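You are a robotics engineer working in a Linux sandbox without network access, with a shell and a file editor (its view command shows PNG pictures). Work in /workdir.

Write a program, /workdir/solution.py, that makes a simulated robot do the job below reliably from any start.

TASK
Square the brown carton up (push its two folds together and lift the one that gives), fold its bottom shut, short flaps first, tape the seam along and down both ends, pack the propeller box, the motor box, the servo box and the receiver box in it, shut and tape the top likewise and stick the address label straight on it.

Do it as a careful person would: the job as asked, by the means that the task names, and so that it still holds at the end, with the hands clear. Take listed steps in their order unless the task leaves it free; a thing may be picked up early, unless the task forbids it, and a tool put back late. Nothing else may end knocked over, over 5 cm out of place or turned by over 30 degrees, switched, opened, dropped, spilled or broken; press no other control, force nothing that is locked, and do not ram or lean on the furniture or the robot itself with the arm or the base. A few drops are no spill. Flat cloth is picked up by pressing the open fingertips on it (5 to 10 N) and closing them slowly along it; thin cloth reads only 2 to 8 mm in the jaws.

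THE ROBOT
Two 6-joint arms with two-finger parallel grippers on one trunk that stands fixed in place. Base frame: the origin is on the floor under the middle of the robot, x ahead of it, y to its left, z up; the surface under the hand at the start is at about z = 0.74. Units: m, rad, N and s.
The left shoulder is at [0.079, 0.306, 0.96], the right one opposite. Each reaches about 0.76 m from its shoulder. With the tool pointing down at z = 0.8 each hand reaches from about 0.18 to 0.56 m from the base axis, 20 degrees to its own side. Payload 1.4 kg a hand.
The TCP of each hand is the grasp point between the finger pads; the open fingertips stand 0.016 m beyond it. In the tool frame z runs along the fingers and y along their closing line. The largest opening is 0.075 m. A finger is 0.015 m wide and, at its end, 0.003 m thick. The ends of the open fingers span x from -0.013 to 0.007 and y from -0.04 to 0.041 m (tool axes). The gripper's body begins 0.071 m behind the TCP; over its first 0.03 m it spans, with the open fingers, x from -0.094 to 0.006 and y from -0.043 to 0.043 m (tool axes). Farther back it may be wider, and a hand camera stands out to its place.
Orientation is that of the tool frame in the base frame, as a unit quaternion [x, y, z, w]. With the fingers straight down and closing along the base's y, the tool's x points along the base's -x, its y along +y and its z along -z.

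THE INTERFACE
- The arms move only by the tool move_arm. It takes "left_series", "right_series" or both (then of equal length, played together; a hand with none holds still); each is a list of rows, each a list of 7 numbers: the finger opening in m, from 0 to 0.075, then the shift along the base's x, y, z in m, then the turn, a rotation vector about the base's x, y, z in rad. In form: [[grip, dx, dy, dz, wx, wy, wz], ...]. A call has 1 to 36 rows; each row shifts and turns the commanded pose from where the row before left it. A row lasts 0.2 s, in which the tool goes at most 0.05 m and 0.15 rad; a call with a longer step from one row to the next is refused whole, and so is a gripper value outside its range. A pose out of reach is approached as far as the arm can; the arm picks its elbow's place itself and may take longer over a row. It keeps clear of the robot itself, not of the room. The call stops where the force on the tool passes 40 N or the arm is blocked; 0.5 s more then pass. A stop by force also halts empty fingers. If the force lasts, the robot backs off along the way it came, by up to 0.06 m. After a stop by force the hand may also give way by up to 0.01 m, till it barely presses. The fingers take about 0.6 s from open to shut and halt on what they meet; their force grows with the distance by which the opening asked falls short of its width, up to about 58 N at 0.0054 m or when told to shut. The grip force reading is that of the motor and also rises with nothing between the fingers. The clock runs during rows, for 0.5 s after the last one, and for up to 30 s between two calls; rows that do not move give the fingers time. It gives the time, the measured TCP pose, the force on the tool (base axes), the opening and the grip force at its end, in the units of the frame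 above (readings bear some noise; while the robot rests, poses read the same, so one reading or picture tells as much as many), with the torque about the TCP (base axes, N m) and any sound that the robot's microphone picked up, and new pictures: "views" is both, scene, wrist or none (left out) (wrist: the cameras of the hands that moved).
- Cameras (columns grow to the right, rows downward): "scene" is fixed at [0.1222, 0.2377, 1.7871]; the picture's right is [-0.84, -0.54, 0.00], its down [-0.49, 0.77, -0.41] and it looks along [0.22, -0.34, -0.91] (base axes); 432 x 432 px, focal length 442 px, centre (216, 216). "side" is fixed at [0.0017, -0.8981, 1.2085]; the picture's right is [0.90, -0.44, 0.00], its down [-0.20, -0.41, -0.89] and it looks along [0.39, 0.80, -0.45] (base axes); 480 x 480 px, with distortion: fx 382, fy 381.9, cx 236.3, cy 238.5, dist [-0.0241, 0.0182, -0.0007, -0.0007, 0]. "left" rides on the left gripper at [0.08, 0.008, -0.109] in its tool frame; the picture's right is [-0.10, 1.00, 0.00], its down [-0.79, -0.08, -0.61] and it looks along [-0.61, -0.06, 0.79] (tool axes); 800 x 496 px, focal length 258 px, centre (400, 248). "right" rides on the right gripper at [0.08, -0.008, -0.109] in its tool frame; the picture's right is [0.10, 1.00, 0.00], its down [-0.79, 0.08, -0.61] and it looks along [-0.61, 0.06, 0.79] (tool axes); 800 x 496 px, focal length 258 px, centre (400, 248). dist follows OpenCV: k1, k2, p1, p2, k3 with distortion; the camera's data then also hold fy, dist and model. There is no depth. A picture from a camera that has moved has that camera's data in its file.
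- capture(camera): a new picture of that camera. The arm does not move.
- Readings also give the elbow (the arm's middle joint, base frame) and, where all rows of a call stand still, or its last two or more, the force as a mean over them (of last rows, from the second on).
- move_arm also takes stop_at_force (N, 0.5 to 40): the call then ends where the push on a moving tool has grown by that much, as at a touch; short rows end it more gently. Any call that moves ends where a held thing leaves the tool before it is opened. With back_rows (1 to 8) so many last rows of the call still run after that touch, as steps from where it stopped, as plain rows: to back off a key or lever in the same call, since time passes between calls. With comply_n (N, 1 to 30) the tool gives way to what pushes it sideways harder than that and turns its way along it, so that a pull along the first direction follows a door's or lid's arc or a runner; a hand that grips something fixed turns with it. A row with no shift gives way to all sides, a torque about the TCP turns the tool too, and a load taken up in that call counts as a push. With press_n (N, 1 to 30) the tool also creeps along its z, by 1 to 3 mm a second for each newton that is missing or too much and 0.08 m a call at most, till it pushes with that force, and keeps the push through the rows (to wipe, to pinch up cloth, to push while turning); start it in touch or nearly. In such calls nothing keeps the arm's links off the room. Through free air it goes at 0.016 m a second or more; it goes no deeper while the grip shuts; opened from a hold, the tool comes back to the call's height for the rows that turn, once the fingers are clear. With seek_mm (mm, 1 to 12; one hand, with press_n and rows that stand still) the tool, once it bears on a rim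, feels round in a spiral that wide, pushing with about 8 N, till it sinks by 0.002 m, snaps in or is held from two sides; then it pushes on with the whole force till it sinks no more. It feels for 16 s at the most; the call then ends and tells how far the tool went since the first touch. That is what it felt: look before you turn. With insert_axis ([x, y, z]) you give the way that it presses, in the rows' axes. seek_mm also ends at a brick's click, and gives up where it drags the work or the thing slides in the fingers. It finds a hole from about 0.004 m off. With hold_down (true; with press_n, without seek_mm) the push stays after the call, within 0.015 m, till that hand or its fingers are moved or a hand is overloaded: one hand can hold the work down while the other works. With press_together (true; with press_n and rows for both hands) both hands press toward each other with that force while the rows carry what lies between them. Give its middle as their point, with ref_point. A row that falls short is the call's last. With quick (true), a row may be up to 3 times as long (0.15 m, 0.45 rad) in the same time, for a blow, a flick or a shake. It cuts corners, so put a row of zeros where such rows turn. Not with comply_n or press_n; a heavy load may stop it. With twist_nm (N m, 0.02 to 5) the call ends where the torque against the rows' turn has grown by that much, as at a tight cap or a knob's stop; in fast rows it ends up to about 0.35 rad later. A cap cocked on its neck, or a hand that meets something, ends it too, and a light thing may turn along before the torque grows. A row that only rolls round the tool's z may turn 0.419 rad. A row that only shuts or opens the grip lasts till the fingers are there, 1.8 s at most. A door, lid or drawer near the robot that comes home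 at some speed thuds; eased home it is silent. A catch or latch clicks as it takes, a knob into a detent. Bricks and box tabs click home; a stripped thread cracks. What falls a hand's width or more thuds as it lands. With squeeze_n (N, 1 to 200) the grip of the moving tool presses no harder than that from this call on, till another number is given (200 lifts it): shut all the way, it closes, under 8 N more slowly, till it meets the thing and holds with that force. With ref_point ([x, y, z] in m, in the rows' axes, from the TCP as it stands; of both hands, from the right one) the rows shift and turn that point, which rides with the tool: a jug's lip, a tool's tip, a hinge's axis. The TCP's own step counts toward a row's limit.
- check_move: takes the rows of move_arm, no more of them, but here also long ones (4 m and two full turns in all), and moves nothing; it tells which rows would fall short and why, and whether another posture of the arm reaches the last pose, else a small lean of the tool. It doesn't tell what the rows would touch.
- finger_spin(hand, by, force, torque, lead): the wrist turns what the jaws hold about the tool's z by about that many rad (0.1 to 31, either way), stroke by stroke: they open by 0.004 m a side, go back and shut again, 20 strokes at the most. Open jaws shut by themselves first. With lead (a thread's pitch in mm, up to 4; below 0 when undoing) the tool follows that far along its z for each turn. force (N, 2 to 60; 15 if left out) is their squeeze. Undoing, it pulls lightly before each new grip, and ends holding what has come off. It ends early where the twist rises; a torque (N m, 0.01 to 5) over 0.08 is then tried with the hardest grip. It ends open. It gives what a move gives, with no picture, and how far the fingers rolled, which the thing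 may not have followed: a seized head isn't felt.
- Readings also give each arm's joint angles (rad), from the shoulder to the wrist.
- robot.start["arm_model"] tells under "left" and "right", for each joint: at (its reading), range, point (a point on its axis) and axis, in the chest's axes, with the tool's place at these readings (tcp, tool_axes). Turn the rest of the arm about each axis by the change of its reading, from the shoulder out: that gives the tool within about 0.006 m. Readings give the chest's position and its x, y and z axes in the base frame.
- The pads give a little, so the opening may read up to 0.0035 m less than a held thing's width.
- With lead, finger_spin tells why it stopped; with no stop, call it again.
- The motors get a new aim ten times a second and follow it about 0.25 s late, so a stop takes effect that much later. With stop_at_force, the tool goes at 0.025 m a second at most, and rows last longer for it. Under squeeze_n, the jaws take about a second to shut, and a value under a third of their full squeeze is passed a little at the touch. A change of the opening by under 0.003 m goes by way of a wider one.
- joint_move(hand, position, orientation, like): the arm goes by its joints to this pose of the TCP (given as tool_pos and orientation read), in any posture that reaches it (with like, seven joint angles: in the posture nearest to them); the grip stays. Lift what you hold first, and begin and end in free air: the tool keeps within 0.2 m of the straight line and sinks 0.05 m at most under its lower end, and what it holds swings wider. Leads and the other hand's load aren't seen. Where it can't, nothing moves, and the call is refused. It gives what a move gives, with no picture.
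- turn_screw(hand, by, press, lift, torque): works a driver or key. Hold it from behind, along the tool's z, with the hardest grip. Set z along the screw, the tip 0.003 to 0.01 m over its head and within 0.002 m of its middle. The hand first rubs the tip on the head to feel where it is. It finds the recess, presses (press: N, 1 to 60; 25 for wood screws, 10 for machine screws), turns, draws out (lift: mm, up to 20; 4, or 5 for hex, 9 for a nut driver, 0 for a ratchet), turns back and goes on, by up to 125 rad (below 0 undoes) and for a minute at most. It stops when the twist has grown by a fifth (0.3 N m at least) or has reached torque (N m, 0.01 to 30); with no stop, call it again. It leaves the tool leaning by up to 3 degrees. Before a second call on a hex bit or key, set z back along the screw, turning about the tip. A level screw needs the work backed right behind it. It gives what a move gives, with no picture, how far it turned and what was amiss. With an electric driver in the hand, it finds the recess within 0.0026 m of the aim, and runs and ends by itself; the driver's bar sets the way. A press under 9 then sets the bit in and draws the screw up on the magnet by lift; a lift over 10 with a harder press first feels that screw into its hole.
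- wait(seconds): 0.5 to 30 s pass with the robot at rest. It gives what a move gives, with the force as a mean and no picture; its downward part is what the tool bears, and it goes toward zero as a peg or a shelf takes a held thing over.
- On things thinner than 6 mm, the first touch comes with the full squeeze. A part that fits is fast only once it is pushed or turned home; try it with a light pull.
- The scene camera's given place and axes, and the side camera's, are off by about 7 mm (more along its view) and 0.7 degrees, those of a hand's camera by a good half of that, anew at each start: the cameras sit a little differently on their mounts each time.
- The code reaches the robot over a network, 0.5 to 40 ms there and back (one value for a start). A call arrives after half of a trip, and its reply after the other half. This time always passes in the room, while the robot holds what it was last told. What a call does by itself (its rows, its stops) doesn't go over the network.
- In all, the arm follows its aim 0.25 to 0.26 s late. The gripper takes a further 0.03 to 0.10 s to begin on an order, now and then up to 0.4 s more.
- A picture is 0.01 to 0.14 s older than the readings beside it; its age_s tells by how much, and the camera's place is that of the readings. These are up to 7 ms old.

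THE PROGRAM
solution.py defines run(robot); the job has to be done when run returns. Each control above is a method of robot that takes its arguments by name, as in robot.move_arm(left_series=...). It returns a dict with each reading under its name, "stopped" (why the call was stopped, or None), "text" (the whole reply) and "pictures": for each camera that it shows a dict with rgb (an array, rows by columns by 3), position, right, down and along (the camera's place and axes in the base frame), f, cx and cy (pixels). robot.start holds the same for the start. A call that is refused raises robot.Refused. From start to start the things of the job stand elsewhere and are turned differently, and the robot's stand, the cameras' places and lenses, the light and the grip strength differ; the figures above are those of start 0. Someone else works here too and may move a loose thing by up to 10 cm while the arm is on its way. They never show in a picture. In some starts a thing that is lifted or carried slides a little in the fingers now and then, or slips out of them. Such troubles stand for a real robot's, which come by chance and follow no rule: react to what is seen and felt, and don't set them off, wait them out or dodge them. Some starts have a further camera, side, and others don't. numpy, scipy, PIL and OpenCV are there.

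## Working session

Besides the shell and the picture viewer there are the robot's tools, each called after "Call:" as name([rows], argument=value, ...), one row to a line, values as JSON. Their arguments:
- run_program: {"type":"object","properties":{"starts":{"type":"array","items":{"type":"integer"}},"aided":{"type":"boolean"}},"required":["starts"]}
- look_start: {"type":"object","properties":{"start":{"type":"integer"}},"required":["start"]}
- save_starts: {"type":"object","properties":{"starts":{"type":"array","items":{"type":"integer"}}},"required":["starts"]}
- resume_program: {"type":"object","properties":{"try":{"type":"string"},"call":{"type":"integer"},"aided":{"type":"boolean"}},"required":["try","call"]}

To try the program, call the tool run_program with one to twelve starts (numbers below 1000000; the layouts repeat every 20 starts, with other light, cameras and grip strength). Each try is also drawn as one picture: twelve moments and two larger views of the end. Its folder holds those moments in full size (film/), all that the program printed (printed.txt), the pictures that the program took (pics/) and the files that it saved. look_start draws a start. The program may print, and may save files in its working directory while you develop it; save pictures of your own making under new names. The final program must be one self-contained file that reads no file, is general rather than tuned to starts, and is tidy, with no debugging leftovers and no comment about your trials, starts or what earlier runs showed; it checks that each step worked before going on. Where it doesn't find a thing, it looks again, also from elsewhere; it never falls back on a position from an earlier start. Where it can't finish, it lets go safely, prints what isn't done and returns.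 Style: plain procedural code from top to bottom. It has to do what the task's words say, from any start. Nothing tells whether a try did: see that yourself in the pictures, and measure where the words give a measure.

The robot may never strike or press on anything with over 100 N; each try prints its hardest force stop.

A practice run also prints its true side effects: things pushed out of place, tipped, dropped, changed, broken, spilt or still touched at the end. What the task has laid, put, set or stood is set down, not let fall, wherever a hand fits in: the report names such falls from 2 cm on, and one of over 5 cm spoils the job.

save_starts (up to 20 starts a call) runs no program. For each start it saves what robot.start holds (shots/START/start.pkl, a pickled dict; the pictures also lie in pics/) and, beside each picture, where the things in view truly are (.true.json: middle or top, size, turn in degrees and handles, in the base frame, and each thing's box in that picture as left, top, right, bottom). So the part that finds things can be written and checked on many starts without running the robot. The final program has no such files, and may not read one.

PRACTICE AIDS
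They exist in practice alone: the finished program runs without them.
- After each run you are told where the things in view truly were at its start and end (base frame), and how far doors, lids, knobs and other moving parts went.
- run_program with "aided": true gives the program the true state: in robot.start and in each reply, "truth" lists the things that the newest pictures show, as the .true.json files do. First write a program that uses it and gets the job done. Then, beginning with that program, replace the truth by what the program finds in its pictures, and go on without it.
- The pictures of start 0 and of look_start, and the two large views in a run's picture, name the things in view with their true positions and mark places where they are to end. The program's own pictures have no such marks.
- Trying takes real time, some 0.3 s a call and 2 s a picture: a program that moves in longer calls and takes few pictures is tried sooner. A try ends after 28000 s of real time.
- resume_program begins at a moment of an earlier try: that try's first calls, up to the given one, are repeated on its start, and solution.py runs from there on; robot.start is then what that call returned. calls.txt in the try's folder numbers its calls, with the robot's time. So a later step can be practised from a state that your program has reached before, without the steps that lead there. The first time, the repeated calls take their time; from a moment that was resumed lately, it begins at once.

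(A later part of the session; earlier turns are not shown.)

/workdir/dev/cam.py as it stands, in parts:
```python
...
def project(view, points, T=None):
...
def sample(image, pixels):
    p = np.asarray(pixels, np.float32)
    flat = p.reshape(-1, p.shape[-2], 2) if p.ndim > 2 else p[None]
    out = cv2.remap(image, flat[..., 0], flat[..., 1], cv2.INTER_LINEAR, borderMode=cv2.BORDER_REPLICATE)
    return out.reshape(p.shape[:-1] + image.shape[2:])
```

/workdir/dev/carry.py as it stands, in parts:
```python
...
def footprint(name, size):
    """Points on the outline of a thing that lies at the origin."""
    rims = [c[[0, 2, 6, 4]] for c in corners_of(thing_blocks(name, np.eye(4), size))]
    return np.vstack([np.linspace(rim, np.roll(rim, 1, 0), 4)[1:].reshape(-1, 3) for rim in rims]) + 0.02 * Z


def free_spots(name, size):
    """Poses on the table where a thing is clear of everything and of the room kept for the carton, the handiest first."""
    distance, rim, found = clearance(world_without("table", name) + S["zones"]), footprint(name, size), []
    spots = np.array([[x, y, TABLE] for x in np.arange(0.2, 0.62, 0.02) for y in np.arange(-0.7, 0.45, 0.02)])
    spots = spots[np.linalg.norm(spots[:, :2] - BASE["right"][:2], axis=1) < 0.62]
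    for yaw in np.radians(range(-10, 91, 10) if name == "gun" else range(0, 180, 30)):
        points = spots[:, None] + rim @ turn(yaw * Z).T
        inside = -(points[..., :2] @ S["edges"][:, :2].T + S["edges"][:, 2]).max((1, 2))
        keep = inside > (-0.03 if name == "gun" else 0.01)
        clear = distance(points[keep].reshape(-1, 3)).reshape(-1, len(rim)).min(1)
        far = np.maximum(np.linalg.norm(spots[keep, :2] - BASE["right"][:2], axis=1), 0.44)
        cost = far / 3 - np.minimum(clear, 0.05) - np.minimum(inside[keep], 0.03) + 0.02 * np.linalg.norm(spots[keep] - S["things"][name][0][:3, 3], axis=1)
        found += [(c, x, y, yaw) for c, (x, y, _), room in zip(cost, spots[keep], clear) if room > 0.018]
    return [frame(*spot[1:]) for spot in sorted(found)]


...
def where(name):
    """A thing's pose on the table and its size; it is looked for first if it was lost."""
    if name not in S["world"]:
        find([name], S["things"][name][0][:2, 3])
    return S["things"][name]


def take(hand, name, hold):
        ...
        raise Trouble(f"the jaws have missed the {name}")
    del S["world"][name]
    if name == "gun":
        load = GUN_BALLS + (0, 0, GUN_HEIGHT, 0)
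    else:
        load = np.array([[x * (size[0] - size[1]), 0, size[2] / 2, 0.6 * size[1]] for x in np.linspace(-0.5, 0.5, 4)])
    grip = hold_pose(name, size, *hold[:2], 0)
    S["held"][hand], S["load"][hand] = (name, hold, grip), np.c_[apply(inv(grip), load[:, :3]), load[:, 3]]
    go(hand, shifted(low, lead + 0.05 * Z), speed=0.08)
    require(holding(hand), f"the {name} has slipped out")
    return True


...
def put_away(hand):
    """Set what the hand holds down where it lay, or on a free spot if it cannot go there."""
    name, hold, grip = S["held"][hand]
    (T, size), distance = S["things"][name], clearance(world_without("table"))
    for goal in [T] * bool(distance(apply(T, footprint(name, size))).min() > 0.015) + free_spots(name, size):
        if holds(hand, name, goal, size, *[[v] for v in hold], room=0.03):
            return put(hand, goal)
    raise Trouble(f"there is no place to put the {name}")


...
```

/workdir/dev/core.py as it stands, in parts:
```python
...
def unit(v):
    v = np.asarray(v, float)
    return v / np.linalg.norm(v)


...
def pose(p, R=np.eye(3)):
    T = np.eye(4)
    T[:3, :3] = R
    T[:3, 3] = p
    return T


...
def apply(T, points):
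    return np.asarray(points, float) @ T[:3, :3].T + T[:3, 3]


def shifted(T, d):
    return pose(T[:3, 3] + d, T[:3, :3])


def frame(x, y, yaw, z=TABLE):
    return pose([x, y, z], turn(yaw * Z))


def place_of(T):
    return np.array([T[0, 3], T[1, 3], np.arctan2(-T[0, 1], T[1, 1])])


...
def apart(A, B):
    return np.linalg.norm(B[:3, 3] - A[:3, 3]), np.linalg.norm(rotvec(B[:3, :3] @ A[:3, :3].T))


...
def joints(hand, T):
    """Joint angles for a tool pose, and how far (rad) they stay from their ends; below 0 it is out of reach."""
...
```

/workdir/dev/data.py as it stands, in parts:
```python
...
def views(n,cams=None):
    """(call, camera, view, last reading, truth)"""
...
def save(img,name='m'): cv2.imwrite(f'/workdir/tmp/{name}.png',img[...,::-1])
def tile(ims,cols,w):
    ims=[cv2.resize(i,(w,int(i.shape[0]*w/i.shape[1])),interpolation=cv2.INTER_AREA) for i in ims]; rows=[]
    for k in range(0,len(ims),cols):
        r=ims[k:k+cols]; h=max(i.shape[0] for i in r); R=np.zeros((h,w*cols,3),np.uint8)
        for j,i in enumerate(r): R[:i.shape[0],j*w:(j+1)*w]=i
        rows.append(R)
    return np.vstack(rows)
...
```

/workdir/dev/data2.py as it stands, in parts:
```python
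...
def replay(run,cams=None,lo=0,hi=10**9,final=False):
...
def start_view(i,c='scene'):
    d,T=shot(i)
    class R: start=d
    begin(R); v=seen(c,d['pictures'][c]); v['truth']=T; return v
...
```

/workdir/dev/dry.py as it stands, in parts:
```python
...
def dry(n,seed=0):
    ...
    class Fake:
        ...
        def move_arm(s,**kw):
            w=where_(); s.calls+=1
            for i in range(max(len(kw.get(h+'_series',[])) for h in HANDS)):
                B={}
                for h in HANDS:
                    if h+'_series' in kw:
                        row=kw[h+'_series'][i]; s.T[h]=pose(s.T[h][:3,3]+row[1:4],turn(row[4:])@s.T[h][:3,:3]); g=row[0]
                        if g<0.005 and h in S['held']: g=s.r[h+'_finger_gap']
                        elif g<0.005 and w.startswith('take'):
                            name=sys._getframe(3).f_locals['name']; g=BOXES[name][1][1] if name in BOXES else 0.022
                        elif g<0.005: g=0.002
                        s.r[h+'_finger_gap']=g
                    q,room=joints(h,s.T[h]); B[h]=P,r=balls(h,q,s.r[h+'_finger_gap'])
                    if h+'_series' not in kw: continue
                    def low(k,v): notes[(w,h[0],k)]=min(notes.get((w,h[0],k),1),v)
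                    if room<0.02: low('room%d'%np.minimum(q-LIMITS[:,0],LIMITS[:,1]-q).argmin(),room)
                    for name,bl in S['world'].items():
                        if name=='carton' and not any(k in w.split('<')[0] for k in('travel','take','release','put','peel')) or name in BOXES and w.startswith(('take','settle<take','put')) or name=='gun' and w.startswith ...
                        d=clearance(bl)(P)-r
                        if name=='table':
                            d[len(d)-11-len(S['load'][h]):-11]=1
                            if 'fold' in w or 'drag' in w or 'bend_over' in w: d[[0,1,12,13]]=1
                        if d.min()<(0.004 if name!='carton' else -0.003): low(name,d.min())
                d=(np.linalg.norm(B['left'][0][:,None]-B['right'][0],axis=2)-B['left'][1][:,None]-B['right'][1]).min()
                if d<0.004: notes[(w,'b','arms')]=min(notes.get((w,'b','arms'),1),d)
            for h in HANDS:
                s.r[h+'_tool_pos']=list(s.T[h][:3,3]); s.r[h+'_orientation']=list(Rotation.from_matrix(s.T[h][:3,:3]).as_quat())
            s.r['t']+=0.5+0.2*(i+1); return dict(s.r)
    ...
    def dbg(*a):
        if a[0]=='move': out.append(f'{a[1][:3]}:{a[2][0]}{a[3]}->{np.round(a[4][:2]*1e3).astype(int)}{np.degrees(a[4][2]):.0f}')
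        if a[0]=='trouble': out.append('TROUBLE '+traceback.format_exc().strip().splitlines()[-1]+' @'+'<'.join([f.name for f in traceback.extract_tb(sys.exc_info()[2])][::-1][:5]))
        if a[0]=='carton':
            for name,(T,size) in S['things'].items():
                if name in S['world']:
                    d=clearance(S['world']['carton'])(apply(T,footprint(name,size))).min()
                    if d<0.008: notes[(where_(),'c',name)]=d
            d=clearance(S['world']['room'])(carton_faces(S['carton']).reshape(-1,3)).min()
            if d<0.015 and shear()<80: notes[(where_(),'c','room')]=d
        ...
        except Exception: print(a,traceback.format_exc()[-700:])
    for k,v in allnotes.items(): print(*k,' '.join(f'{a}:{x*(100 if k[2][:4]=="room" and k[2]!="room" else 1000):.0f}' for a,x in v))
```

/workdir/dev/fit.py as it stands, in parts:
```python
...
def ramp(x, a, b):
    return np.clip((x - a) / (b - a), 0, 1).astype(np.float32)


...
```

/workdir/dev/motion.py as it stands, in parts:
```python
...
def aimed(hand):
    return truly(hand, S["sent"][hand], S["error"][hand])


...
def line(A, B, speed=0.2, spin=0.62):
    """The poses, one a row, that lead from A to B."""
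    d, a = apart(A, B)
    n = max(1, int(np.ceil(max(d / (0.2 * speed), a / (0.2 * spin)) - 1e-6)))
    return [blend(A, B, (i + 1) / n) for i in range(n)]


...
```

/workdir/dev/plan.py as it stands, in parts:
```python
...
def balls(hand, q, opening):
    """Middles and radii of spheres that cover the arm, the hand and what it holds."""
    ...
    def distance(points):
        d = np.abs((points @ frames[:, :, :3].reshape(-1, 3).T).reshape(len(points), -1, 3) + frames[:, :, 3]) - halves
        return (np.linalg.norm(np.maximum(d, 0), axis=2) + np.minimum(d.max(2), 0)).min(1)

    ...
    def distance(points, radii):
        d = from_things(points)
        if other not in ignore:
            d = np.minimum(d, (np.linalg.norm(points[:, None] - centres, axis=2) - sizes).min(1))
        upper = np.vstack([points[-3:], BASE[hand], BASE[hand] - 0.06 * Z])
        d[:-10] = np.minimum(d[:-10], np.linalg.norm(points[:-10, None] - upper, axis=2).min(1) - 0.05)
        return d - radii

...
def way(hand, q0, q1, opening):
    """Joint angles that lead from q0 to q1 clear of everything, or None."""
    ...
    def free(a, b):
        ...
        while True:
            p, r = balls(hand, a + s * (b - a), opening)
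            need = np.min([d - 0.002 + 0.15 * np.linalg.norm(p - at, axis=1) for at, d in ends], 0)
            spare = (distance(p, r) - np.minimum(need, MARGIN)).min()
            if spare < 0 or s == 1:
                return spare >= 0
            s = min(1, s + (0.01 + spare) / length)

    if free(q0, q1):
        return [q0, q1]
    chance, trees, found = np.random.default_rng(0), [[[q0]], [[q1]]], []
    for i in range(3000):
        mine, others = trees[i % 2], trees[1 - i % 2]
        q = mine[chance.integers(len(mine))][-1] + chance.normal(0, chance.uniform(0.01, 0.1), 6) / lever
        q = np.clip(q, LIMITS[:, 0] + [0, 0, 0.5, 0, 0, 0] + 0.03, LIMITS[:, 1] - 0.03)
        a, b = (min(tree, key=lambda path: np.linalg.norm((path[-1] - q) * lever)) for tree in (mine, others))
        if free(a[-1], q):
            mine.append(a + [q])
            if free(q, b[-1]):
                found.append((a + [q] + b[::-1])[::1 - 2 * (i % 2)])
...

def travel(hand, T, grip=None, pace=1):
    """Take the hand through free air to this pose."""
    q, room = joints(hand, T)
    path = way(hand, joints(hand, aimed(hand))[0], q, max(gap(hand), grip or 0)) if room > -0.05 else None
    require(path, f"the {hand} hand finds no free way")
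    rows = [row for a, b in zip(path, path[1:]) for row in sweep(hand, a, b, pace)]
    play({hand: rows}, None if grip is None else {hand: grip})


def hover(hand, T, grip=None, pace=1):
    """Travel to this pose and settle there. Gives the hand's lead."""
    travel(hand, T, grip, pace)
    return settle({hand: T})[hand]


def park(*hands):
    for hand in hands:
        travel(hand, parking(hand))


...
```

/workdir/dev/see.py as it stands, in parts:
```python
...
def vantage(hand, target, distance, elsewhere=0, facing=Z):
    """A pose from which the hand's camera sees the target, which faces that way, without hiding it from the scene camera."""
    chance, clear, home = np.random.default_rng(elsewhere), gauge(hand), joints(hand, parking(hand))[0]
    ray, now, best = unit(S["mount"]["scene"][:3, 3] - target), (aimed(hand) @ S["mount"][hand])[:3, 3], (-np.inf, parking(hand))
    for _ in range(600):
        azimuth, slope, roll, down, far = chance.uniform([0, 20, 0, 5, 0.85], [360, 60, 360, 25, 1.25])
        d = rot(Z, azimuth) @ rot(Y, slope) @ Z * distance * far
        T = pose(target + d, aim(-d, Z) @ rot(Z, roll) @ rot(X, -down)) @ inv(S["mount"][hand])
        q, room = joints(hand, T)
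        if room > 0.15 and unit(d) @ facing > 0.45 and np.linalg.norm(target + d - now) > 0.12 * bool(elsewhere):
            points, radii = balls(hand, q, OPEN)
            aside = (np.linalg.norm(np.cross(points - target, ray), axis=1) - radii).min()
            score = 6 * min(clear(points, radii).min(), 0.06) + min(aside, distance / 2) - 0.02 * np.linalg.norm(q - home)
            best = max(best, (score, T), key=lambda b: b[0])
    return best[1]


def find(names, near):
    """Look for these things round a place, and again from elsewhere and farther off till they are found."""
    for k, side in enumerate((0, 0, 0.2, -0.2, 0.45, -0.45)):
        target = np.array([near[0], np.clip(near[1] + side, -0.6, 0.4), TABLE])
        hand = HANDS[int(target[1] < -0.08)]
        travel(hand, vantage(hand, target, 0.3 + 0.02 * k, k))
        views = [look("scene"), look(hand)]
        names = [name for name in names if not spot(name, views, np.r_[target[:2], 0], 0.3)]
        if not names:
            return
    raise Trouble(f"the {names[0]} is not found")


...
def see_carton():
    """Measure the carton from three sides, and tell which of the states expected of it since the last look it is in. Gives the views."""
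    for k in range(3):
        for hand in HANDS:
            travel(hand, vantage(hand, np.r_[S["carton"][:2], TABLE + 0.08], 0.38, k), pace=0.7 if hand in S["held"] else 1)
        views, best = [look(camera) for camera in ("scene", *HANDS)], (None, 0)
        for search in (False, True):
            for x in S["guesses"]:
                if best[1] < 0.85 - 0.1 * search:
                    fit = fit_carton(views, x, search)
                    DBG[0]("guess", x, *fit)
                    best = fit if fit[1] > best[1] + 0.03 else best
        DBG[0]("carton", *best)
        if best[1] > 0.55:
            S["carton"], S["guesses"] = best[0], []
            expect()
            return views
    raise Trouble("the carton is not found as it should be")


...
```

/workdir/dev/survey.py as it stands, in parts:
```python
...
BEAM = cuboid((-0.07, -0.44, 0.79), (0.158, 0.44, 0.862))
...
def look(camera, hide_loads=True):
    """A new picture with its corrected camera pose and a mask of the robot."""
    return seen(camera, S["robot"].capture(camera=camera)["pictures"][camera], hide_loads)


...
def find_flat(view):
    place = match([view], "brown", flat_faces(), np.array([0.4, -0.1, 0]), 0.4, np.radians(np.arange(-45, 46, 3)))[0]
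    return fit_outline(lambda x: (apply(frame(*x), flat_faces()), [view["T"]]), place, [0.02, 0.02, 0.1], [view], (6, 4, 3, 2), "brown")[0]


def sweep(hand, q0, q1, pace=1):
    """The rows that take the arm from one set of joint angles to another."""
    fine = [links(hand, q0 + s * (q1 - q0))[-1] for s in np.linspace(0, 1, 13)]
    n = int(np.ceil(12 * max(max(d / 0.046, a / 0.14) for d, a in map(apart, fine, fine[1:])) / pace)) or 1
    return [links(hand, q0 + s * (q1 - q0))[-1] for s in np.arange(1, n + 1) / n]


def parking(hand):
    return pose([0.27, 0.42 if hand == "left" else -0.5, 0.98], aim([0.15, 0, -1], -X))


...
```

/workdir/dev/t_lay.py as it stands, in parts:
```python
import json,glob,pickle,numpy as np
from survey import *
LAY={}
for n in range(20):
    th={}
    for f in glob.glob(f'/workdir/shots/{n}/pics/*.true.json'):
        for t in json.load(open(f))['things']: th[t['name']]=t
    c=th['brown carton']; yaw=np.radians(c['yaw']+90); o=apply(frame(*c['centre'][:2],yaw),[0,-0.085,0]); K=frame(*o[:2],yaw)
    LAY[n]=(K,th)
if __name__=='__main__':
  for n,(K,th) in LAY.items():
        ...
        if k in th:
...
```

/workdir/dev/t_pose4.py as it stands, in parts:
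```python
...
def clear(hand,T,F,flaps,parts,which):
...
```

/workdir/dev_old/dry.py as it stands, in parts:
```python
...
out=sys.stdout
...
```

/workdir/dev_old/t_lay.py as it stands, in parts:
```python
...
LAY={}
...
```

```bash
cd /workdir/dev; python3 - <<'E'
s=open('dry.py').read()
s=s.replace("low('room%d'%","low('J%d'%").replace('''(100 if k[2][:4]=="room" and k[2]!="room" else 1000)''','''(100 if k[2][0]=="J" else 1000)''')
s=s.replace("""        if a[0]=='trouble': out.append(""","""        if a[0]=='trouble' and os.environ.get('STOP'):
            pickle.dump({k:v for k,v in S.items() if k!='robot'},open('/workdir/tmp/S.pkl','wb')); tb=sys.exc_info()[2]
            while tb.tb_next:
                tb=tb.tb_next; print(tb.tb_frame.f_code.co_name,tb.tb_lineno,{k:v for k,v in tb.tb_frame.f_locals.items() if k in('hand','name','hold','T','q','room','grip','goal')})
            print(*out,sys.exc_info()[1]); os._exit(0)
        if a[0]=='trouble': out.append(""")
open('dry.py','w').write(s)
E
time STOP=1 python3 -u dry.py 2
```

```text
pack_boxes 1952 {'name': 'motor box'}
pack 1725 {'name': 'motor box'}
stow 1706 {'name': 'motor box'}
fetch 1239 {'name': 'motor box'}
take 1140 {'hand': 'right', 'name': 'motor box', 'hold': (270, -8, 0), 'T': array([[ 0.139, -0.99 ,  0.   ,  0.305],
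       [ 0.99 ,  0.139,  0.   ,  0.18 ],
       [ 0.   ,  0.   ,  1.   ,  0.74 ],
       [ 0.   ,  0.   ,  0.   ,  1.   ]]), 'grip': array([[-0.   , -1.   , -0.   ,  0.   ],
       [-0.99 ,  0.   , -0.139,  0.   ],
       [ 0.139,  0.   , -0.99 ,  0.032],
       [ 0.   ,  0.   ,  0.   ,  1.   ]])}
hover 847 {'hand': 'right', 'T': array([[ 0.981, -0.139,  0.138,  0.305],
       [-0.138, -0.99 , -0.019,  0.18 ],
       [ 0.139,  0.   , -0.99 ,  0.822],
       [ 0.   ,  0.   ,  0.   ,  1.   ]]), 'grip': 0.075}
travel 840 {'hand': 'right', 'T': array([[ 0.981, -0.139,  0.138,  0.305],
       [-0.138, -0.99 , -0.019,  0.18 ],
       [ 0.139,  0.   , -0.99 ,  0.822],
       [ 0.   ,  0.   ,  0.   ,  1.   ]]), 'grip': 0.075, 'q': array([ 1.221,  1.204,  0.608,  1.301, -0.137, -1.783]), 'room': np.float64(0.0736757862812043)}
require 58 {}
require 216 {}
gun:r(180, -20, 0)->[ 240 -500]-0 rec:r(0, -10, -16)->[ 480 -440]30 the right hand finds no free way
real	1m22.178s
user	1m19.809s
sys	0m0.622s
```

```bash
cd /workdir/dev; python3 - <<'E'
s=open('see.py').read()
s=s.replace('''        views, best = [look(camera) for camera in ("scene", *HANDS)], (None, 0)
''','''        views, best = [look(hand) for hand in HANDS], (None, 0)
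        park(*HANDS)
        views.insert(0, look("scene"))
''')
s=s.replace('''        views = [look("scene"), look(hand)]
''','''        views = [look(hand)]
        park(hand)
        views.insert(0, look("scene"))
''')
s=s.replace('''            travel(hand, vantage(hand, np.r_[S["carton"][:2], TABLE + 0.08], 0.38, k), pace=0.7 if hand in S["held"] else 1)''','''            travel(hand, vantage(hand, np.r_[S["carton"][:2], TABLE + 0.08], 0.38, k))''')
s=s.replace('''    """A pose from which the hand's camera sees the target, which faces that way, without hiding it from the scene camera."""''','''    """A pose from which the hand's camera sees the target, which faces that way."""''')
i=s.index("    ray, now, best ="); j=s.index("def find(")
s=s[:i]+'''    now, best = (aimed(hand) @ S["mount"][hand])[:3, 3], (-np.inf, parking(hand))
    for azimuth, slope, roll, down, far in chance.uniform([0, 20, 0, 5, 0.85], [360, 60, 360, 25, 1.25], (400, 5)):
        d = rot(Z, azimuth) @ rot(Y, slope) @ Z * distance * far
        if unit(d) @ facing > 0.45 and np.linalg.norm(target + d - now) > 0.12 * bool(elsewhere):
            T = pose(target + d, aim(-d, Z) @ rot(Z, roll) @ rot(X, -down)) @ inv(S["mount"][hand])
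            q, room = joints(hand, T)
            if room > 0.15:
                score = min(clear(*balls(hand, q, OPEN)).min(), 0.06) - 0.006 * np.linalg.norm(q - home)
                best = max(best, (score, T), key=lambda b: b[0])
    return best[1]


'''+s[j:]
open('see.py','w').write(s)
s=open('plan.py').read()
s=s.replace('''def travel(hand, T, grip=None, pace=1):''','''def travel(hand, T, grip=None):''')
s=s.replace("sweep(hand, a, b, pace)]",'sweep(hand, a, b, 0.7 if len(S["load"][hand]) else 1)]')
s=s.replace("def hover(hand, T, grip=None, pace=1):","def hover(hand, T, grip=None):").replace("travel(hand, T, grip, pace)","travel(hand, T, grip)")
s=s.replace('''    for hand in hands:
        travel(hand, parking(hand))''','''    for hand in hands:
        if max(apart(aimed(hand), parking(hand))) > 0.03:
            travel(hand, parking(hand))''')
s=s.replace('''    if free(q0, q1):
        return [q0, q1]
''','''    if ends[1][1].min() < -0.03:
        return None
    if free(q0, q1):
        return [q0, q1]
''')
s=s.replace("range(3000)","range(1500)")
open('plan.py','w').write(s)
import re
for f in('carry','tape','pack','label'):
    s=open(f+'.py').read(); s=s.replace(", pace=0.7",""); open(f+'.py','w').write(s)
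s=open('carry.py').read()
s=s.replace('''    go(hand, shifted(low, lead + 0.05 * Z), speed=0.08)
''','''    out = (0.02 - clear_of_stand(apply(S["things"][name][0], footprint(name, size))).clip(max=0.02)) * X
    go(hand, *[shifted(low, lead + d) for d in (0.005 * Z, out + 0.005 * Z, out + 0.05 * Z)], speed=0.08)
''')
s=s.replace('''def free_spots(name, size):''','''def clear_of_stand(points):
    """How far a thing with these points lies in front of the robot's stand, whose beam hangs low over the table."""
    return np.where(np.abs(points[..., 1]) < BEAM[-1, 1] + 0.02, points[..., 0] - BEAM[-1, 0], 1).min(-1)


def free_spots(name, size):''')
s=s.replace('''keep = inside > (-0.03 if name == "gun" else 0.01)''','''keep = (inside > (-0.03 if name == "gun" else 0.01)) & (clear_of_stand(points) > 0.02)''')
s=s.replace('''    for goal in [T] * bool(distance(apply(T, footprint(name, size))).min() > 0.015) + free_spots(name, size):''','''    rim = apply(T, footprint(name, size))
    for goal in [T] * bool(min(distance(rim).min(), clear_of_stand(rim)) > 0.015) + free_spots(name, size):''')
open('carry.py','w').write(s)
E
time python3 -m cProfile -o /tmp/prof dry.py 2; python3 -c "
import pstats; pstats.Stats('/tmp/prof').sort_stats('cumtime').print_stats(45)" | cut -c1-130 | grep -v "^$" | tail -46
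```

```text
== 2 t=871 calls=363 cpu=67 gun:r(180, -20, 0)->[ 240 -500]-0 rec:r(0, -10, -16)->[ 480 -440]30 ser:l(0, 0, 0)->[300  60]60
take<move<make_room r room 2:-2
take<move<make_room r table 2:3
lower<meet_folds<open_up l label 2:2
travel<hover<press_down b arms 2:-11
press_down<tape_off<tape_seam b arms 2:-12
roll<tape_off<tape_seam b arms 2:-18
let_up<tape_off<tape_seam b arms 2:-17
roll<tape_off<tape_seam r room 2:4
   ncalls  tottime  percall  cumtime  percall filename:lineno(function)
    386/1    0.007    0.000   68.529   68.529 {built-in method builtins.exec}
        1    0.000    0.000   68.529   68.529 dry.py:1(<module>)
        1    0.001    0.001   67.549   67.549 dry.py:8(dry)
        1    0.000    0.000   67.467   67.467 lib:2009(run)
       13    0.000    0.000   67.432    5.187 lib:1981(attempt)
      118    0.007    0.000   36.136    0.306 lib:838(travel)
      118    0.137    0.001   27.541    0.233 lib:794(way)
     2788    1.007    0.000   26.626    0.010 lib:800(free)
       45    0.001    0.000   24.625    0.547 lib:847(hover)
    31449    2.231    0.000   19.048    0.001 lib:749(balls)
       13    0.001    0.000   16.445    1.265 lib:1030(see_carton)
        2    0.000    0.000   15.031    7.515 lib:1941(tape)
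        2    0.000    0.000   15.023    7.512 lib:1688(tape_seam)
        1    0.000    0.000   14.667   14.667 lib:1891(square_up)
        3    0.000    0.000   13.945    4.648 lib:1231(move)
      360    0.146    0.000   13.333    0.037 lib:274(play)
        5    0.000    0.000   12.920    2.584 lib:1868(make_room)
    24084    2.639    0.000   12.241    0.001 lib:783(distance)
        3    0.010    0.003   11.151    3.717 lib:1215(plan_move)
        1    0.000    0.000   10.423   10.423 lib:1959(pack_boxes)
        4    0.000    0.000   10.422    2.606 lib:1735(pack)
        3    0.001    0.000   10.116    3.372 lib:1369(clamp_and_carry)
     1019    0.162    0.000    9.879    0.010 lib:1082(holds)
    46955    3.345    0.000    9.869    0.000 lib:767(distance)
       30    0.676    0.023    9.782    0.326 lib:943(vantage)
   582193    9.685    0.000    9.685    0.000 {method 'reduce' of 'numpy.ufunc' objects}
      363    0.685    0.002    8.860    0.024 dry.py:20(move_arm)
    45430    3.799    0.000    8.550    0.000 lib:80(joints)
    44809    3.244    0.000    7.662    0.000 lib:101(links)
        1    0.000    0.000    7.649    7.649 lib:1950(turn_over)
        5    0.000    0.000    7.507    1.501 lib:1193(put)
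        4    0.000    0.000    7.257    1.814 lib:1716(stow)
   490243    0.694    0.000    6.850    0.000 lib:20(turn)
        6    0.000    0.000    6.763    1.127 lib:1244(fetch)
        2    0.000    0.000    6.692    3.346 lib:1204(put_away)
        9    0.001    0.000    6.369    0.708 lib:1145(take)
   490283    5.924    0.000    5.924    0.000 {Rodrigues}
    21010    0.219    0.000    5.895    0.000 lib:59(aim)
        2    0.000    0.000    5.839    2.920 lib:1934(long_flaps)
        2    0.000    0.000    5.839    2.920 lib:1549(fold_long)
      278    0.001    0.000    5.383    0.019 {built-in method builtins.next}
      360    0.002    0.000    5.380    0.015 lib:833(<genexpr>)
real	1m8.768s
user	1m8.835s
sys	0m0.610s
```

```bash
cd /workdir/dev; export OMP_NUM_THREADS=1 OPENBLAS_NUM_THREADS=1; (timeout 570 python3 -u dry.py 0 1 3 4 5 6 7 8 > ../tmp/d1.txt 2>&1 &) ; timeout 570 python3 -u dry.py 11 12 14 15 16 18 13 > ../tmp/d2.txt 2>&1; cut -c1-420 ../tmp/d1.txt ../tmp/d2.txt
```

```text
== 0 t=933 calls=387 cpu=59 gun:r(180, 0, 0)->[ 220 -640]-10 pro:r(180, 0, 0)->[ 420 -580]30 rec:l(0, 20, -8)->[340  40]30 ser:r(0, 10, 8)->[ 220 -240]90
== 1 t=87 calls=53 cpu=8 TROUBLE Trouble: there is no place to put the propeller box @plan_move<move<make_room<square_up<attempt TROUBLE Trouble: there is no place to put the propeller box @plan_move<move<make_room<square_up<attempt TROUBLE Trouble: there is no place to put the propeller box @plan_move<move<make_room<square_up<attempt TROUBLE Trouble: there is no place to put the propeller box @plan_move<move<make_ro
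== 3 t=103 calls=64 cpu=7 gun:r(180, -10, 0)->[ 240 -500]10 TROUBLE Trouble: the left hand finds no free way @require<require<travel<hover<meet_folds TROUBLE Trouble: the left hand finds no free way @require<require<travel<hover<meet_folds TROUBLE Trouble: the left hand finds no free way @require<require<travel<hover<meet_folds TROUBLE Trouble: the left hand finds no free way @require<require<travel<hover<meet_folds 
== 4 t=933 calls=398 cpu=61 gun:r(180, 0, 0)->[ 280 -600]-0 pro:r(0, 10, 0)->[220 100]90 mot:l(270, 0, 0)->[300  80]-0 ser:r(0, 0, 0)->[ 200 -500]90 rec:l(180, 0, 0)->[280  80]-0
== 5 t=905 calls=385 cpu=53 gun:r(180, 0, 0)->[ 340 -580]10 pro:r(0, 0, 0)->[220 120]90 mot:r(0, 0, 0)->[ 220 -500]-0 ser:l(180, 0, 0)->[280  80]-0 rec:l(0, 0, 0)->[300  60]-0
== 6 t=882 calls=385 cpu=62 gun:r(180, 0, 0)->[ 320 -560]10 pro:r(180, -20, -8)->[ 420 -400]150 mot:l(90, 0, 0)->[360  60]-0 ser:l(0, 0, 0)->[360  60]60 rec:l(0, 0, 0)->[380  60]30
== 7 t=920 calls=397 cpu=59 gun:r(180, -20, 0)->[ 240 -520]-0 pro:r(0, 0, 0)->[ 460 -480]90 mot:l(0, 0, 0)->[300 120]-0 ser:l(180, -10, 0)->[280  80]-0 rec:l(180, 0, 0)->[280  80]-0
== 8 t=936 calls=396 cpu=57 gun:r(180, -20, 0)->[ 240 -520]-0 pro:r(180, 0, 0)->[ 480 -480]90 mot:l(90, 0, 0)->[280  80]-0 ser:l(180, 0, 0)->[280  80]-0 rec:l(180, 0, 0)->[280  80]-0
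take<move<make_room l label 0:3
lower<meet_folds<drag l label 0:2 7:2
drag<square_up l label 0:-4 7:-4
lower<meet_folds<open_up l label 0:-4 7:-4
travel<hover<press_down b arms 0:-11 4:-11 5:-11 6:-11 7:-11 8:-11
press_down<tape_off<tape_seam b arms 0:-12 4:-12 5:-12 6:-18 7:-12 8:-12
roll<tape_off<tape_seam b arms 0:-18 4:-18 5:-18 6:-18 7:-18 8:-18
let_up<tape_off<tape_seam b arms 0:-17 4:-17 5:-17 6:-16 7:-17 8:-17
carry<clamp_and_carry<turn_over l receiver box 0:3
release<stow<pack r carton 0:-5 4:-5 5:-5 6:-5 7:-5 8:-5
roll<tape_off<tape_seam r room 0:4 4:4 5:4 7:4 8:4
peel<stick_label l carton 0:-15
lower<meet_folds<drag r room 4:3 7:-6
push_folds<drag<square_up r room 4:-9 7:-3
carry<clamp_and_carry<turn_over r room 4:-2
clamp_and_carry<turn_over r room 4:-2
travel<see_carton<clamp_and_carry r room 4:4
travel<tape_on<tape_seam r room 4:-10 7:-1
roll<tape_on<tape_seam r room 4:-6 7:3
take<move<make_room r room 7:-1 8:-2
lower<meet_folds<drag r gun 7:-1
lower<meet_folds<drag l motor box 8:-5
push_folds<drag<square_up l motor box 8:3
drag<square_up l motor box 8:-2
lower<meet_folds<open_up l motor box 8:-2
== 11 t=84 calls=53 cpu=10 TROUBLE Trouble: there is no place to put the gun @plan_move<move<make_room<square_up<attempt TROUBLE Trouble: there is no place to put the gun @plan_move<move<make_room<square_up<attempt TROUBLE Trouble: there is no place to put the gun @plan_move<move<make_room<square_up<attempt TROUBLE Trouble: there is no place to put the gun @plan_move<move<make_room<square_up<attempt TROUBLE Trouble: 
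== 12 t=80 calls=59 cpu=110 gun:r(180, 0, 0)->[ 320 -540]10 TROUBLE Trouble: the left hand cannot reach that far @require<require<play<go<bend_over TROUBLE Trouble: the left hand finds no free way @require<require<travel<see_carton<attempt TROUBLE Trouble: the left hand finds no free way @require<require<travel<see_carton<attempt TROUBLE Trouble: the left hand finds no free way @require<require<travel<see_carton<atte
== 14 t=878 calls=368 cpu=97 gun:r(180, 0, 0)->[ 300 -660]-0 pro:r(180, 0, 8)->[ 240 -540]-0 mot:l(180, 0, 0)->[340  40]30 TROUBLE Trouble: the left hand finds no free way @require<require<travel<hover<peel TROUBLE Trouble: the left hand finds no free way @require<require<travel<hover<peel TROUBLE Trouble: the left hand finds no free way @require<require<travel<hover<peel
== 15 t=559 calls=246 cpu=160 gun:r(180, -10, 0)->[ 320 -440]20 pro:r(0, 20, 0)->[320  40]30 TROUBLE Trouble: the right hand finds no free way @require<require<travel<hover<take pro:r(0, 20, 0)->[320  40]30 TROUBLE Trouble: the right hand finds no free way @require<require<travel<hover<take pro:r(0, 20, 0)->[320  40]30 TROUBLE Trouble: the right hand finds no free way @require<require<travel<hover<take pro:r(0, 20, 0
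== 16 t=88 calls=60 cpu=8 gun:r(180, 0, 0)->[ 260 -600]-0 TROUBLE Trouble: there is no place to put the propeller box @plan_move<move<make_room<square_up<attempt TROUBLE Trouble: there is no place to put the propeller box @plan_move<move<make_room<square_up<attempt TROUBLE Trouble: there is no place to put the propeller box @plan_move<move<make_room<square_up<attempt TROUBLE Trouble: there is no place to put the prop
== 18 t=906 calls=387 cpu=39 gun:r(180, 0, 0)->[ 340 -580]10 pro:r(0, 0, 0)->[ 260 -500]60 mot:l(90, 0, 0)->[240 120]-0 ser:l(0, 0, 0)->[260  80]60
== 13 t=916 calls=386 cpu=38 gun:r(180, -20, 0)->[ 200 -540]-10 pro:r(0, 0, 0)->[ 420 -560]90 ser:l(0, 10, 0)->[300  60]-0 rec:l(0, 0, 0)->[300  60]-0
travel<hover<meet_folds l J3 12:-3
lower<meet_folds<open_up l J3 12:-1
lower<meet_folds<open_up l label 12:-22
lower<meet_folds<open_up l receiver box 12:3 18:-0
push_folds<open_up<square_up l J3 12:-1
push_folds<open_up<square_up l label 12:-21
push_folds<open_up<square_up l J2 12:-6
back_off l J2 12:-6
back_off l table 12:-24
bend_over<open_up<square_up r J3 14:0
travel<hover<press_down b arms 14:-11 15:-8 18:-11 13:-11
press_down<tape_off<tape_seam b arms 14:-12 15:-11 18:-12 13:-12
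roll<tape_off<tape_seam b arms 14:-18 15:-12 18:-18 13:-18
let_up<tape_off<tape_seam b arms 14:-17 15:-7 18:-17 13:-17
carry<clamp_and_carry<turn_over l motor box 14:-9
clamp_and_carry<turn_over l motor box 14:-5
release<stow<pack r carton 14:-5 18:-5 13:-5
roll<tape_off<tape_seam r room 14:4 18:4 13:4
drag<square_up l receiver box 18:3
take<move<make_room r room 13:0
lower<meet_folds<drag r room 13:-17
lower<meet_folds<drag l servo box 13:-9
push_folds<drag<square_up l servo box 13:2
push_folds<drag<square_up r room 13:-13
carry<clamp_and_carry<turn_over r room 13:4
clamp_and_carry<turn_over r room 13:-1
travel<tape_on<tape_seam r room 13:-6
roll<tape_on<tape_seam r room 13:-1
```

```bash
cd /workdir/dev; python3 - <<'E'
from data2 import *
from t_lay import LAY
ims=[]
for n in (1,3,4,5,6,8,10,11,12,13,14,15,16,18,0):
    v=start_view(n); K=frame(*find_flat(v))
    y,x=np.meshgrid(np.arange(0.6,-0.6,-0.0025),np.arange(0.6,-0.25,-0.0025))
    im=sample(v['rgb'],project(v,apply(K,np.dstack([x,y,0*x])))); im=np.clip(im*1.3,0,255).astype(np.uint8)
    for gx in (0.255,-0.187): cv2.line(im,(0,int((0.6-gx)/0.0025)),(479,int((0.6-gx)/0.0025)),(0,255,0),1)
    for gy in (0.2,-0.2,0.49,-0.45): cv2.line(im,(int((0.6-gy)/0.0025),0),(int((0.6-gy)/0.0025),339),(0,255,255),1)
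    cv2.putText(im,str(n),(5,20),0,0.7,(255,255,0),2); ims.append(im)
save(tile(ims,4,440))
E
```

```text
(no output)
```

View /workdir/tmp/m.png

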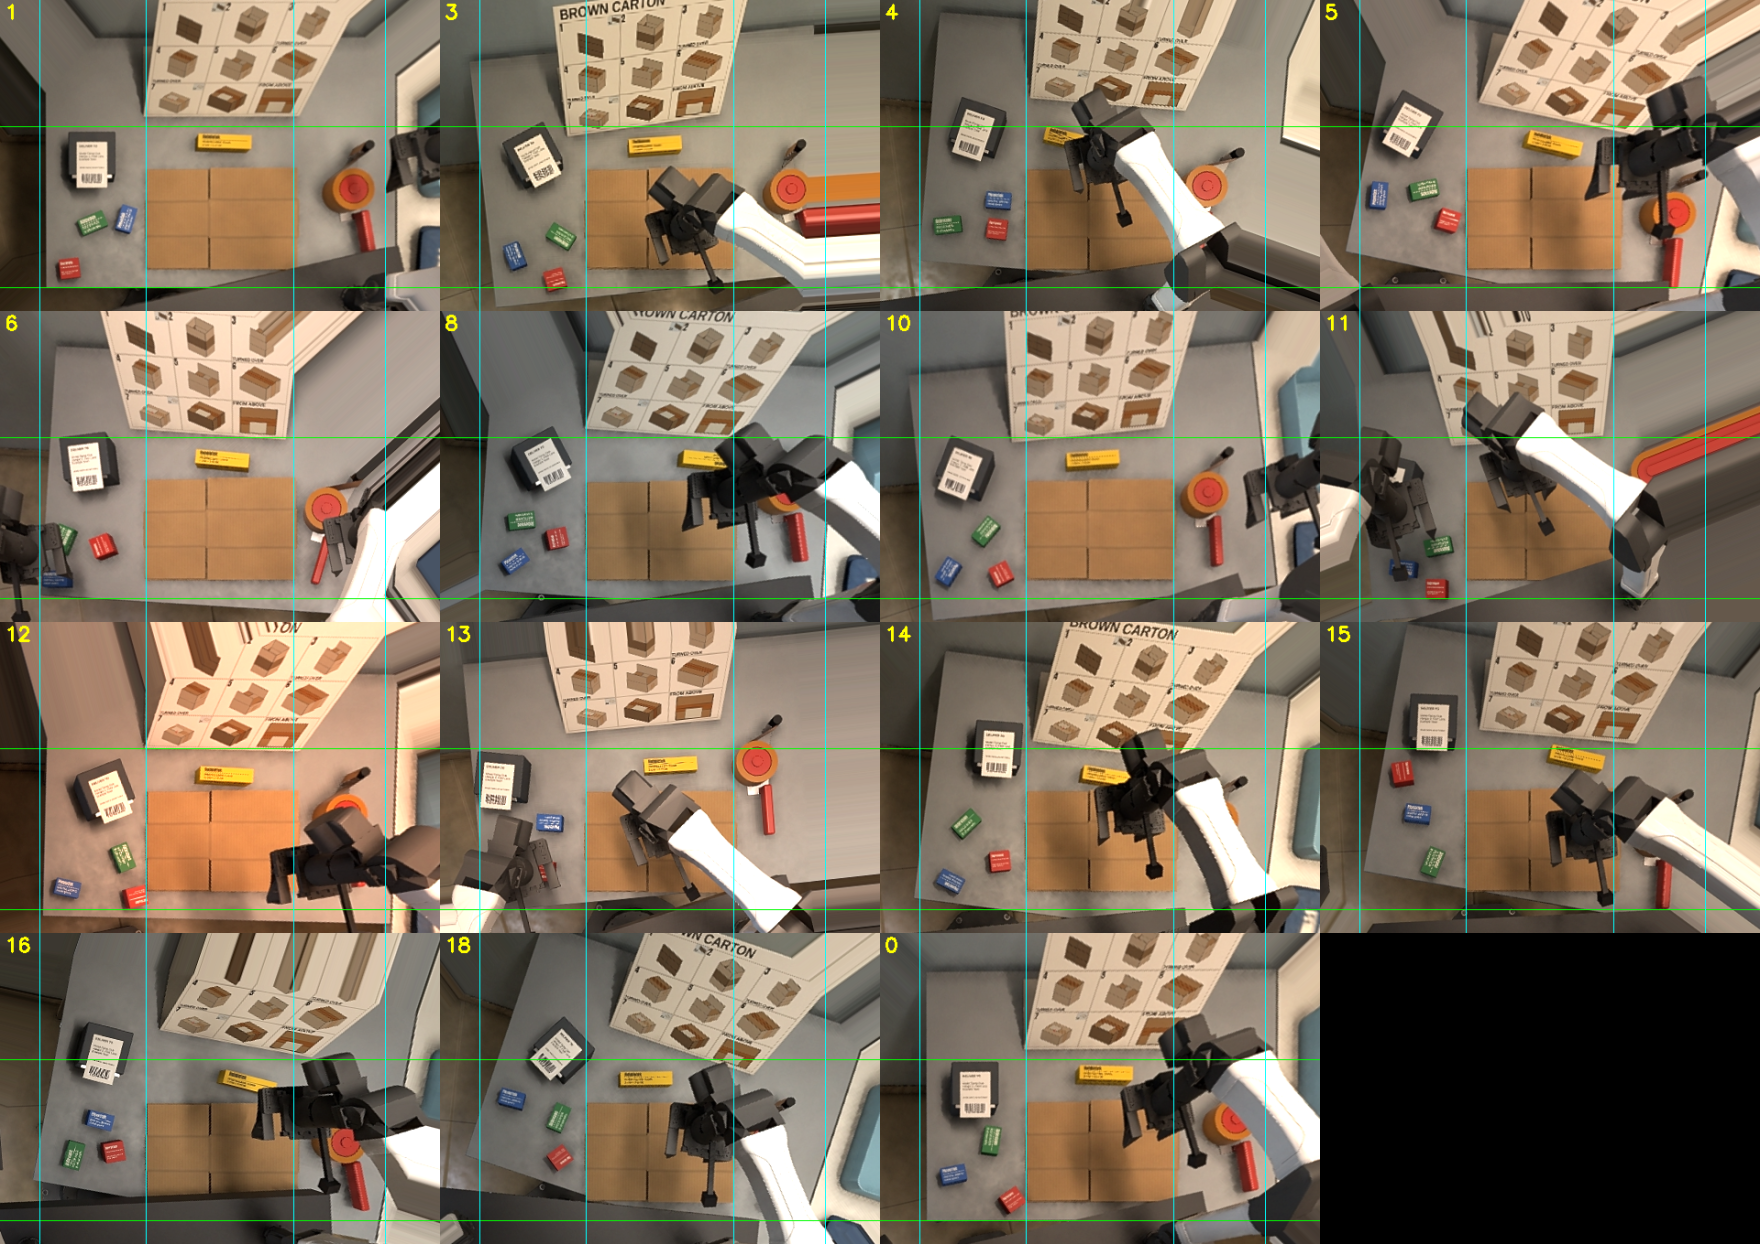

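```bash
cd /workdir/dev; cat > t_leaf.py <<'E'
from data2 import *
from see import *
def leaf(w,h,lean,z0=0.003): return np.array([[[0,-w/2,z0],[0,w/2,z0],[h*np.sin(lean),w/2,z0+h*np.cos(lean)],[h*np.sin(lean),-w/2,z0+h*np.cos(lean)]]])
V=list(replay(8,('left','right','scene'),2,35,True))
K=frame(0.3827,-0.122,-0.2183); p=place_of(K@pose([0.28,0,0]))
ims=[]
for v in V:
    if v['k'] in (2,4,8,16,35,18):
        lin=v['smooth']/v['grey']; u,w=np.moveaxis(-np.diff(np.log(lin+0.03)),-1,0)
        ims.append(np.clip(np.dstack([lin[...,1]*128,(u+w)*400+60,(u+w)*400+60]),0,255).astype(np.uint8))
        f=apply(frame(*p),leaf(0.39,0.26,0.31))[0]; P=np.vstack([np.linspace(a,b,20) for a,b in zip(f,np.roll(f,1,0))]); px=project(v,P); ok=(px>0).all(1)&(px<v['rgb'].shape[1::-1]).all(1)&(sample(v['hidden'],px)==0)
        print(v['k'],v['camera'],*[np.percentile(sample(a.astype(np.float32),px)[ok],[25,50,75]).round(2) for a in (lin[...,1],u,w)])
for n in range(20):
    v=start_view(n); K=frame(*find_flat(v)); lin=v['smooth']/v['grey']; u,w=np.moveaxis(-np.diff(np.log(lin+0.03)),-1,0)
    P=apply(K@pose([0.28,0,0],rot(Y,18)),[[0,y,z] for y in np.arange(-0.1,0.15,0.01) for z in np.arange(0.08,0.2,0.01)]); px=project(v,P); ok=(px>0).all(1)&(px<432).all(1)&(sample(v['hidden'],px)==0)
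    a=np.array([sample(a.astype(np.float32),px)[ok] for a in (lin[...,1],u,w)]); b=a[:,a[0]>np.median(a[0])]
    print(n,np.median(b,1).round(2),end=' | ')
E
python3 t_leaf.py
```

```text
2 scene [0.83 1.07 1.25] [0.03 0.04 0.05] [0.05 0.07 0.08]
4 left [0.95 0.96 1.36] [-0.03  0.04  0.05] [0.01 0.05 0.07]
8 left [0.78 0.84 1.26] [0.02 0.04 0.05] [0.02 0.05 0.07]Traceback (most recent call last):
  File "/workdir/dev/t_leaf.py", line 12, in <module>
    print(v['k'],v['camera'],*[np.percentile(sample(a.astype(np.float32),px)[ok],[25,50,75]).round(2) for a in (lin[...,1],u,w)])
                               ~~~~~~~~~~~~~^^^^^^^^^^^^^^^^^^^^^^^^^^^^^^^^^^^^^^^^^^^^^^^^
    return _quantile_unchecked(
        a, q, axis, out, overwrite_input, method, keepdims, weights)
    return _ureduce(a,
                    func=_quantile_ureduce_func,
    ...<5 lines>...
                    overwrite_input=overwrite_input,
                    method=method)
    r = func(a, **kwargs)
    result = _quantile(arr,
                       quantiles=q,
    ...<2 lines>...
                       out=out,
                       weights=wgt)
    slices_having_nans = np.isnan(arr[-1, ...])
                                  ~~~^^^^^^^^^
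IndexError: index -1 is out of bounds for axis 0 with size 0
```

```bash
cd /workdir/dev; sed -i 's/(2,4,8,16,35,18)/(2,4,8,35)/' t_leaf.py; cat >> t_leaf.py <<'E'
ims=[]
for n in range(20):
    v=start_view(n); lin=v['smooth']/v['grey']; u,w=np.moveaxis(-np.diff(np.log(lin+0.03)),-1,0); light=lin[...,1]
    like=ramp(light,0.95,1.1)*ramp(u+w,0.04,0.08)*ramp(u+w,0.3,0.22)
    im=v['rgb'].copy(); im[like>0.5]=(0,255,0); ims.append(im[:300])
save(tile(ims,5,340))
E
python3 t_leaf.py
```

```text
2 scene [0.83 1.07 1.25] [0.03 0.04 0.05] [0.05 0.07 0.08]
4 left [0.95 0.96 1.36] [-0.03  0.04  0.05] [0.01 0.05 0.07]
8 left [0.78 0.84 1.26] [0.02 0.04 0.05] [0.02 0.05 0.07]
35 right [0.87 1.19 1.28] [0.   0.04 0.05] [0.   0.06 0.07]
0 [1.52 0.03 0.06] | 1 [1.31 0.05 0.07] | 2 [1.41 0.05 0.07] | 3 [1.44 0.04 0.07] | 4 [1.54 0.04 0.06] | 5 [1.53 0.03 0.05] | 6 [1.43 0.04 0.06] | 7 [1.34 0.03 0.04] | 8 [1.41 0.05 0.06] | 9 [1.45 0.05 0.06] | 10 [1.44 0.03 0.05] | 11 [1.46 0.03 0.07] | 12 [1.5  0.02 0.03] | 13 [1.27 0.03 0.04] | 14 [1.51 0.04 0.06] | 15 [1.32 0.03 0.05] | 16 [1.42 0.06 0.08] | 17 [1.45 0.05 0.08] | 18 [1.41 0.05 0.08] | 19 [1.3  0.04 0.07] | 
```

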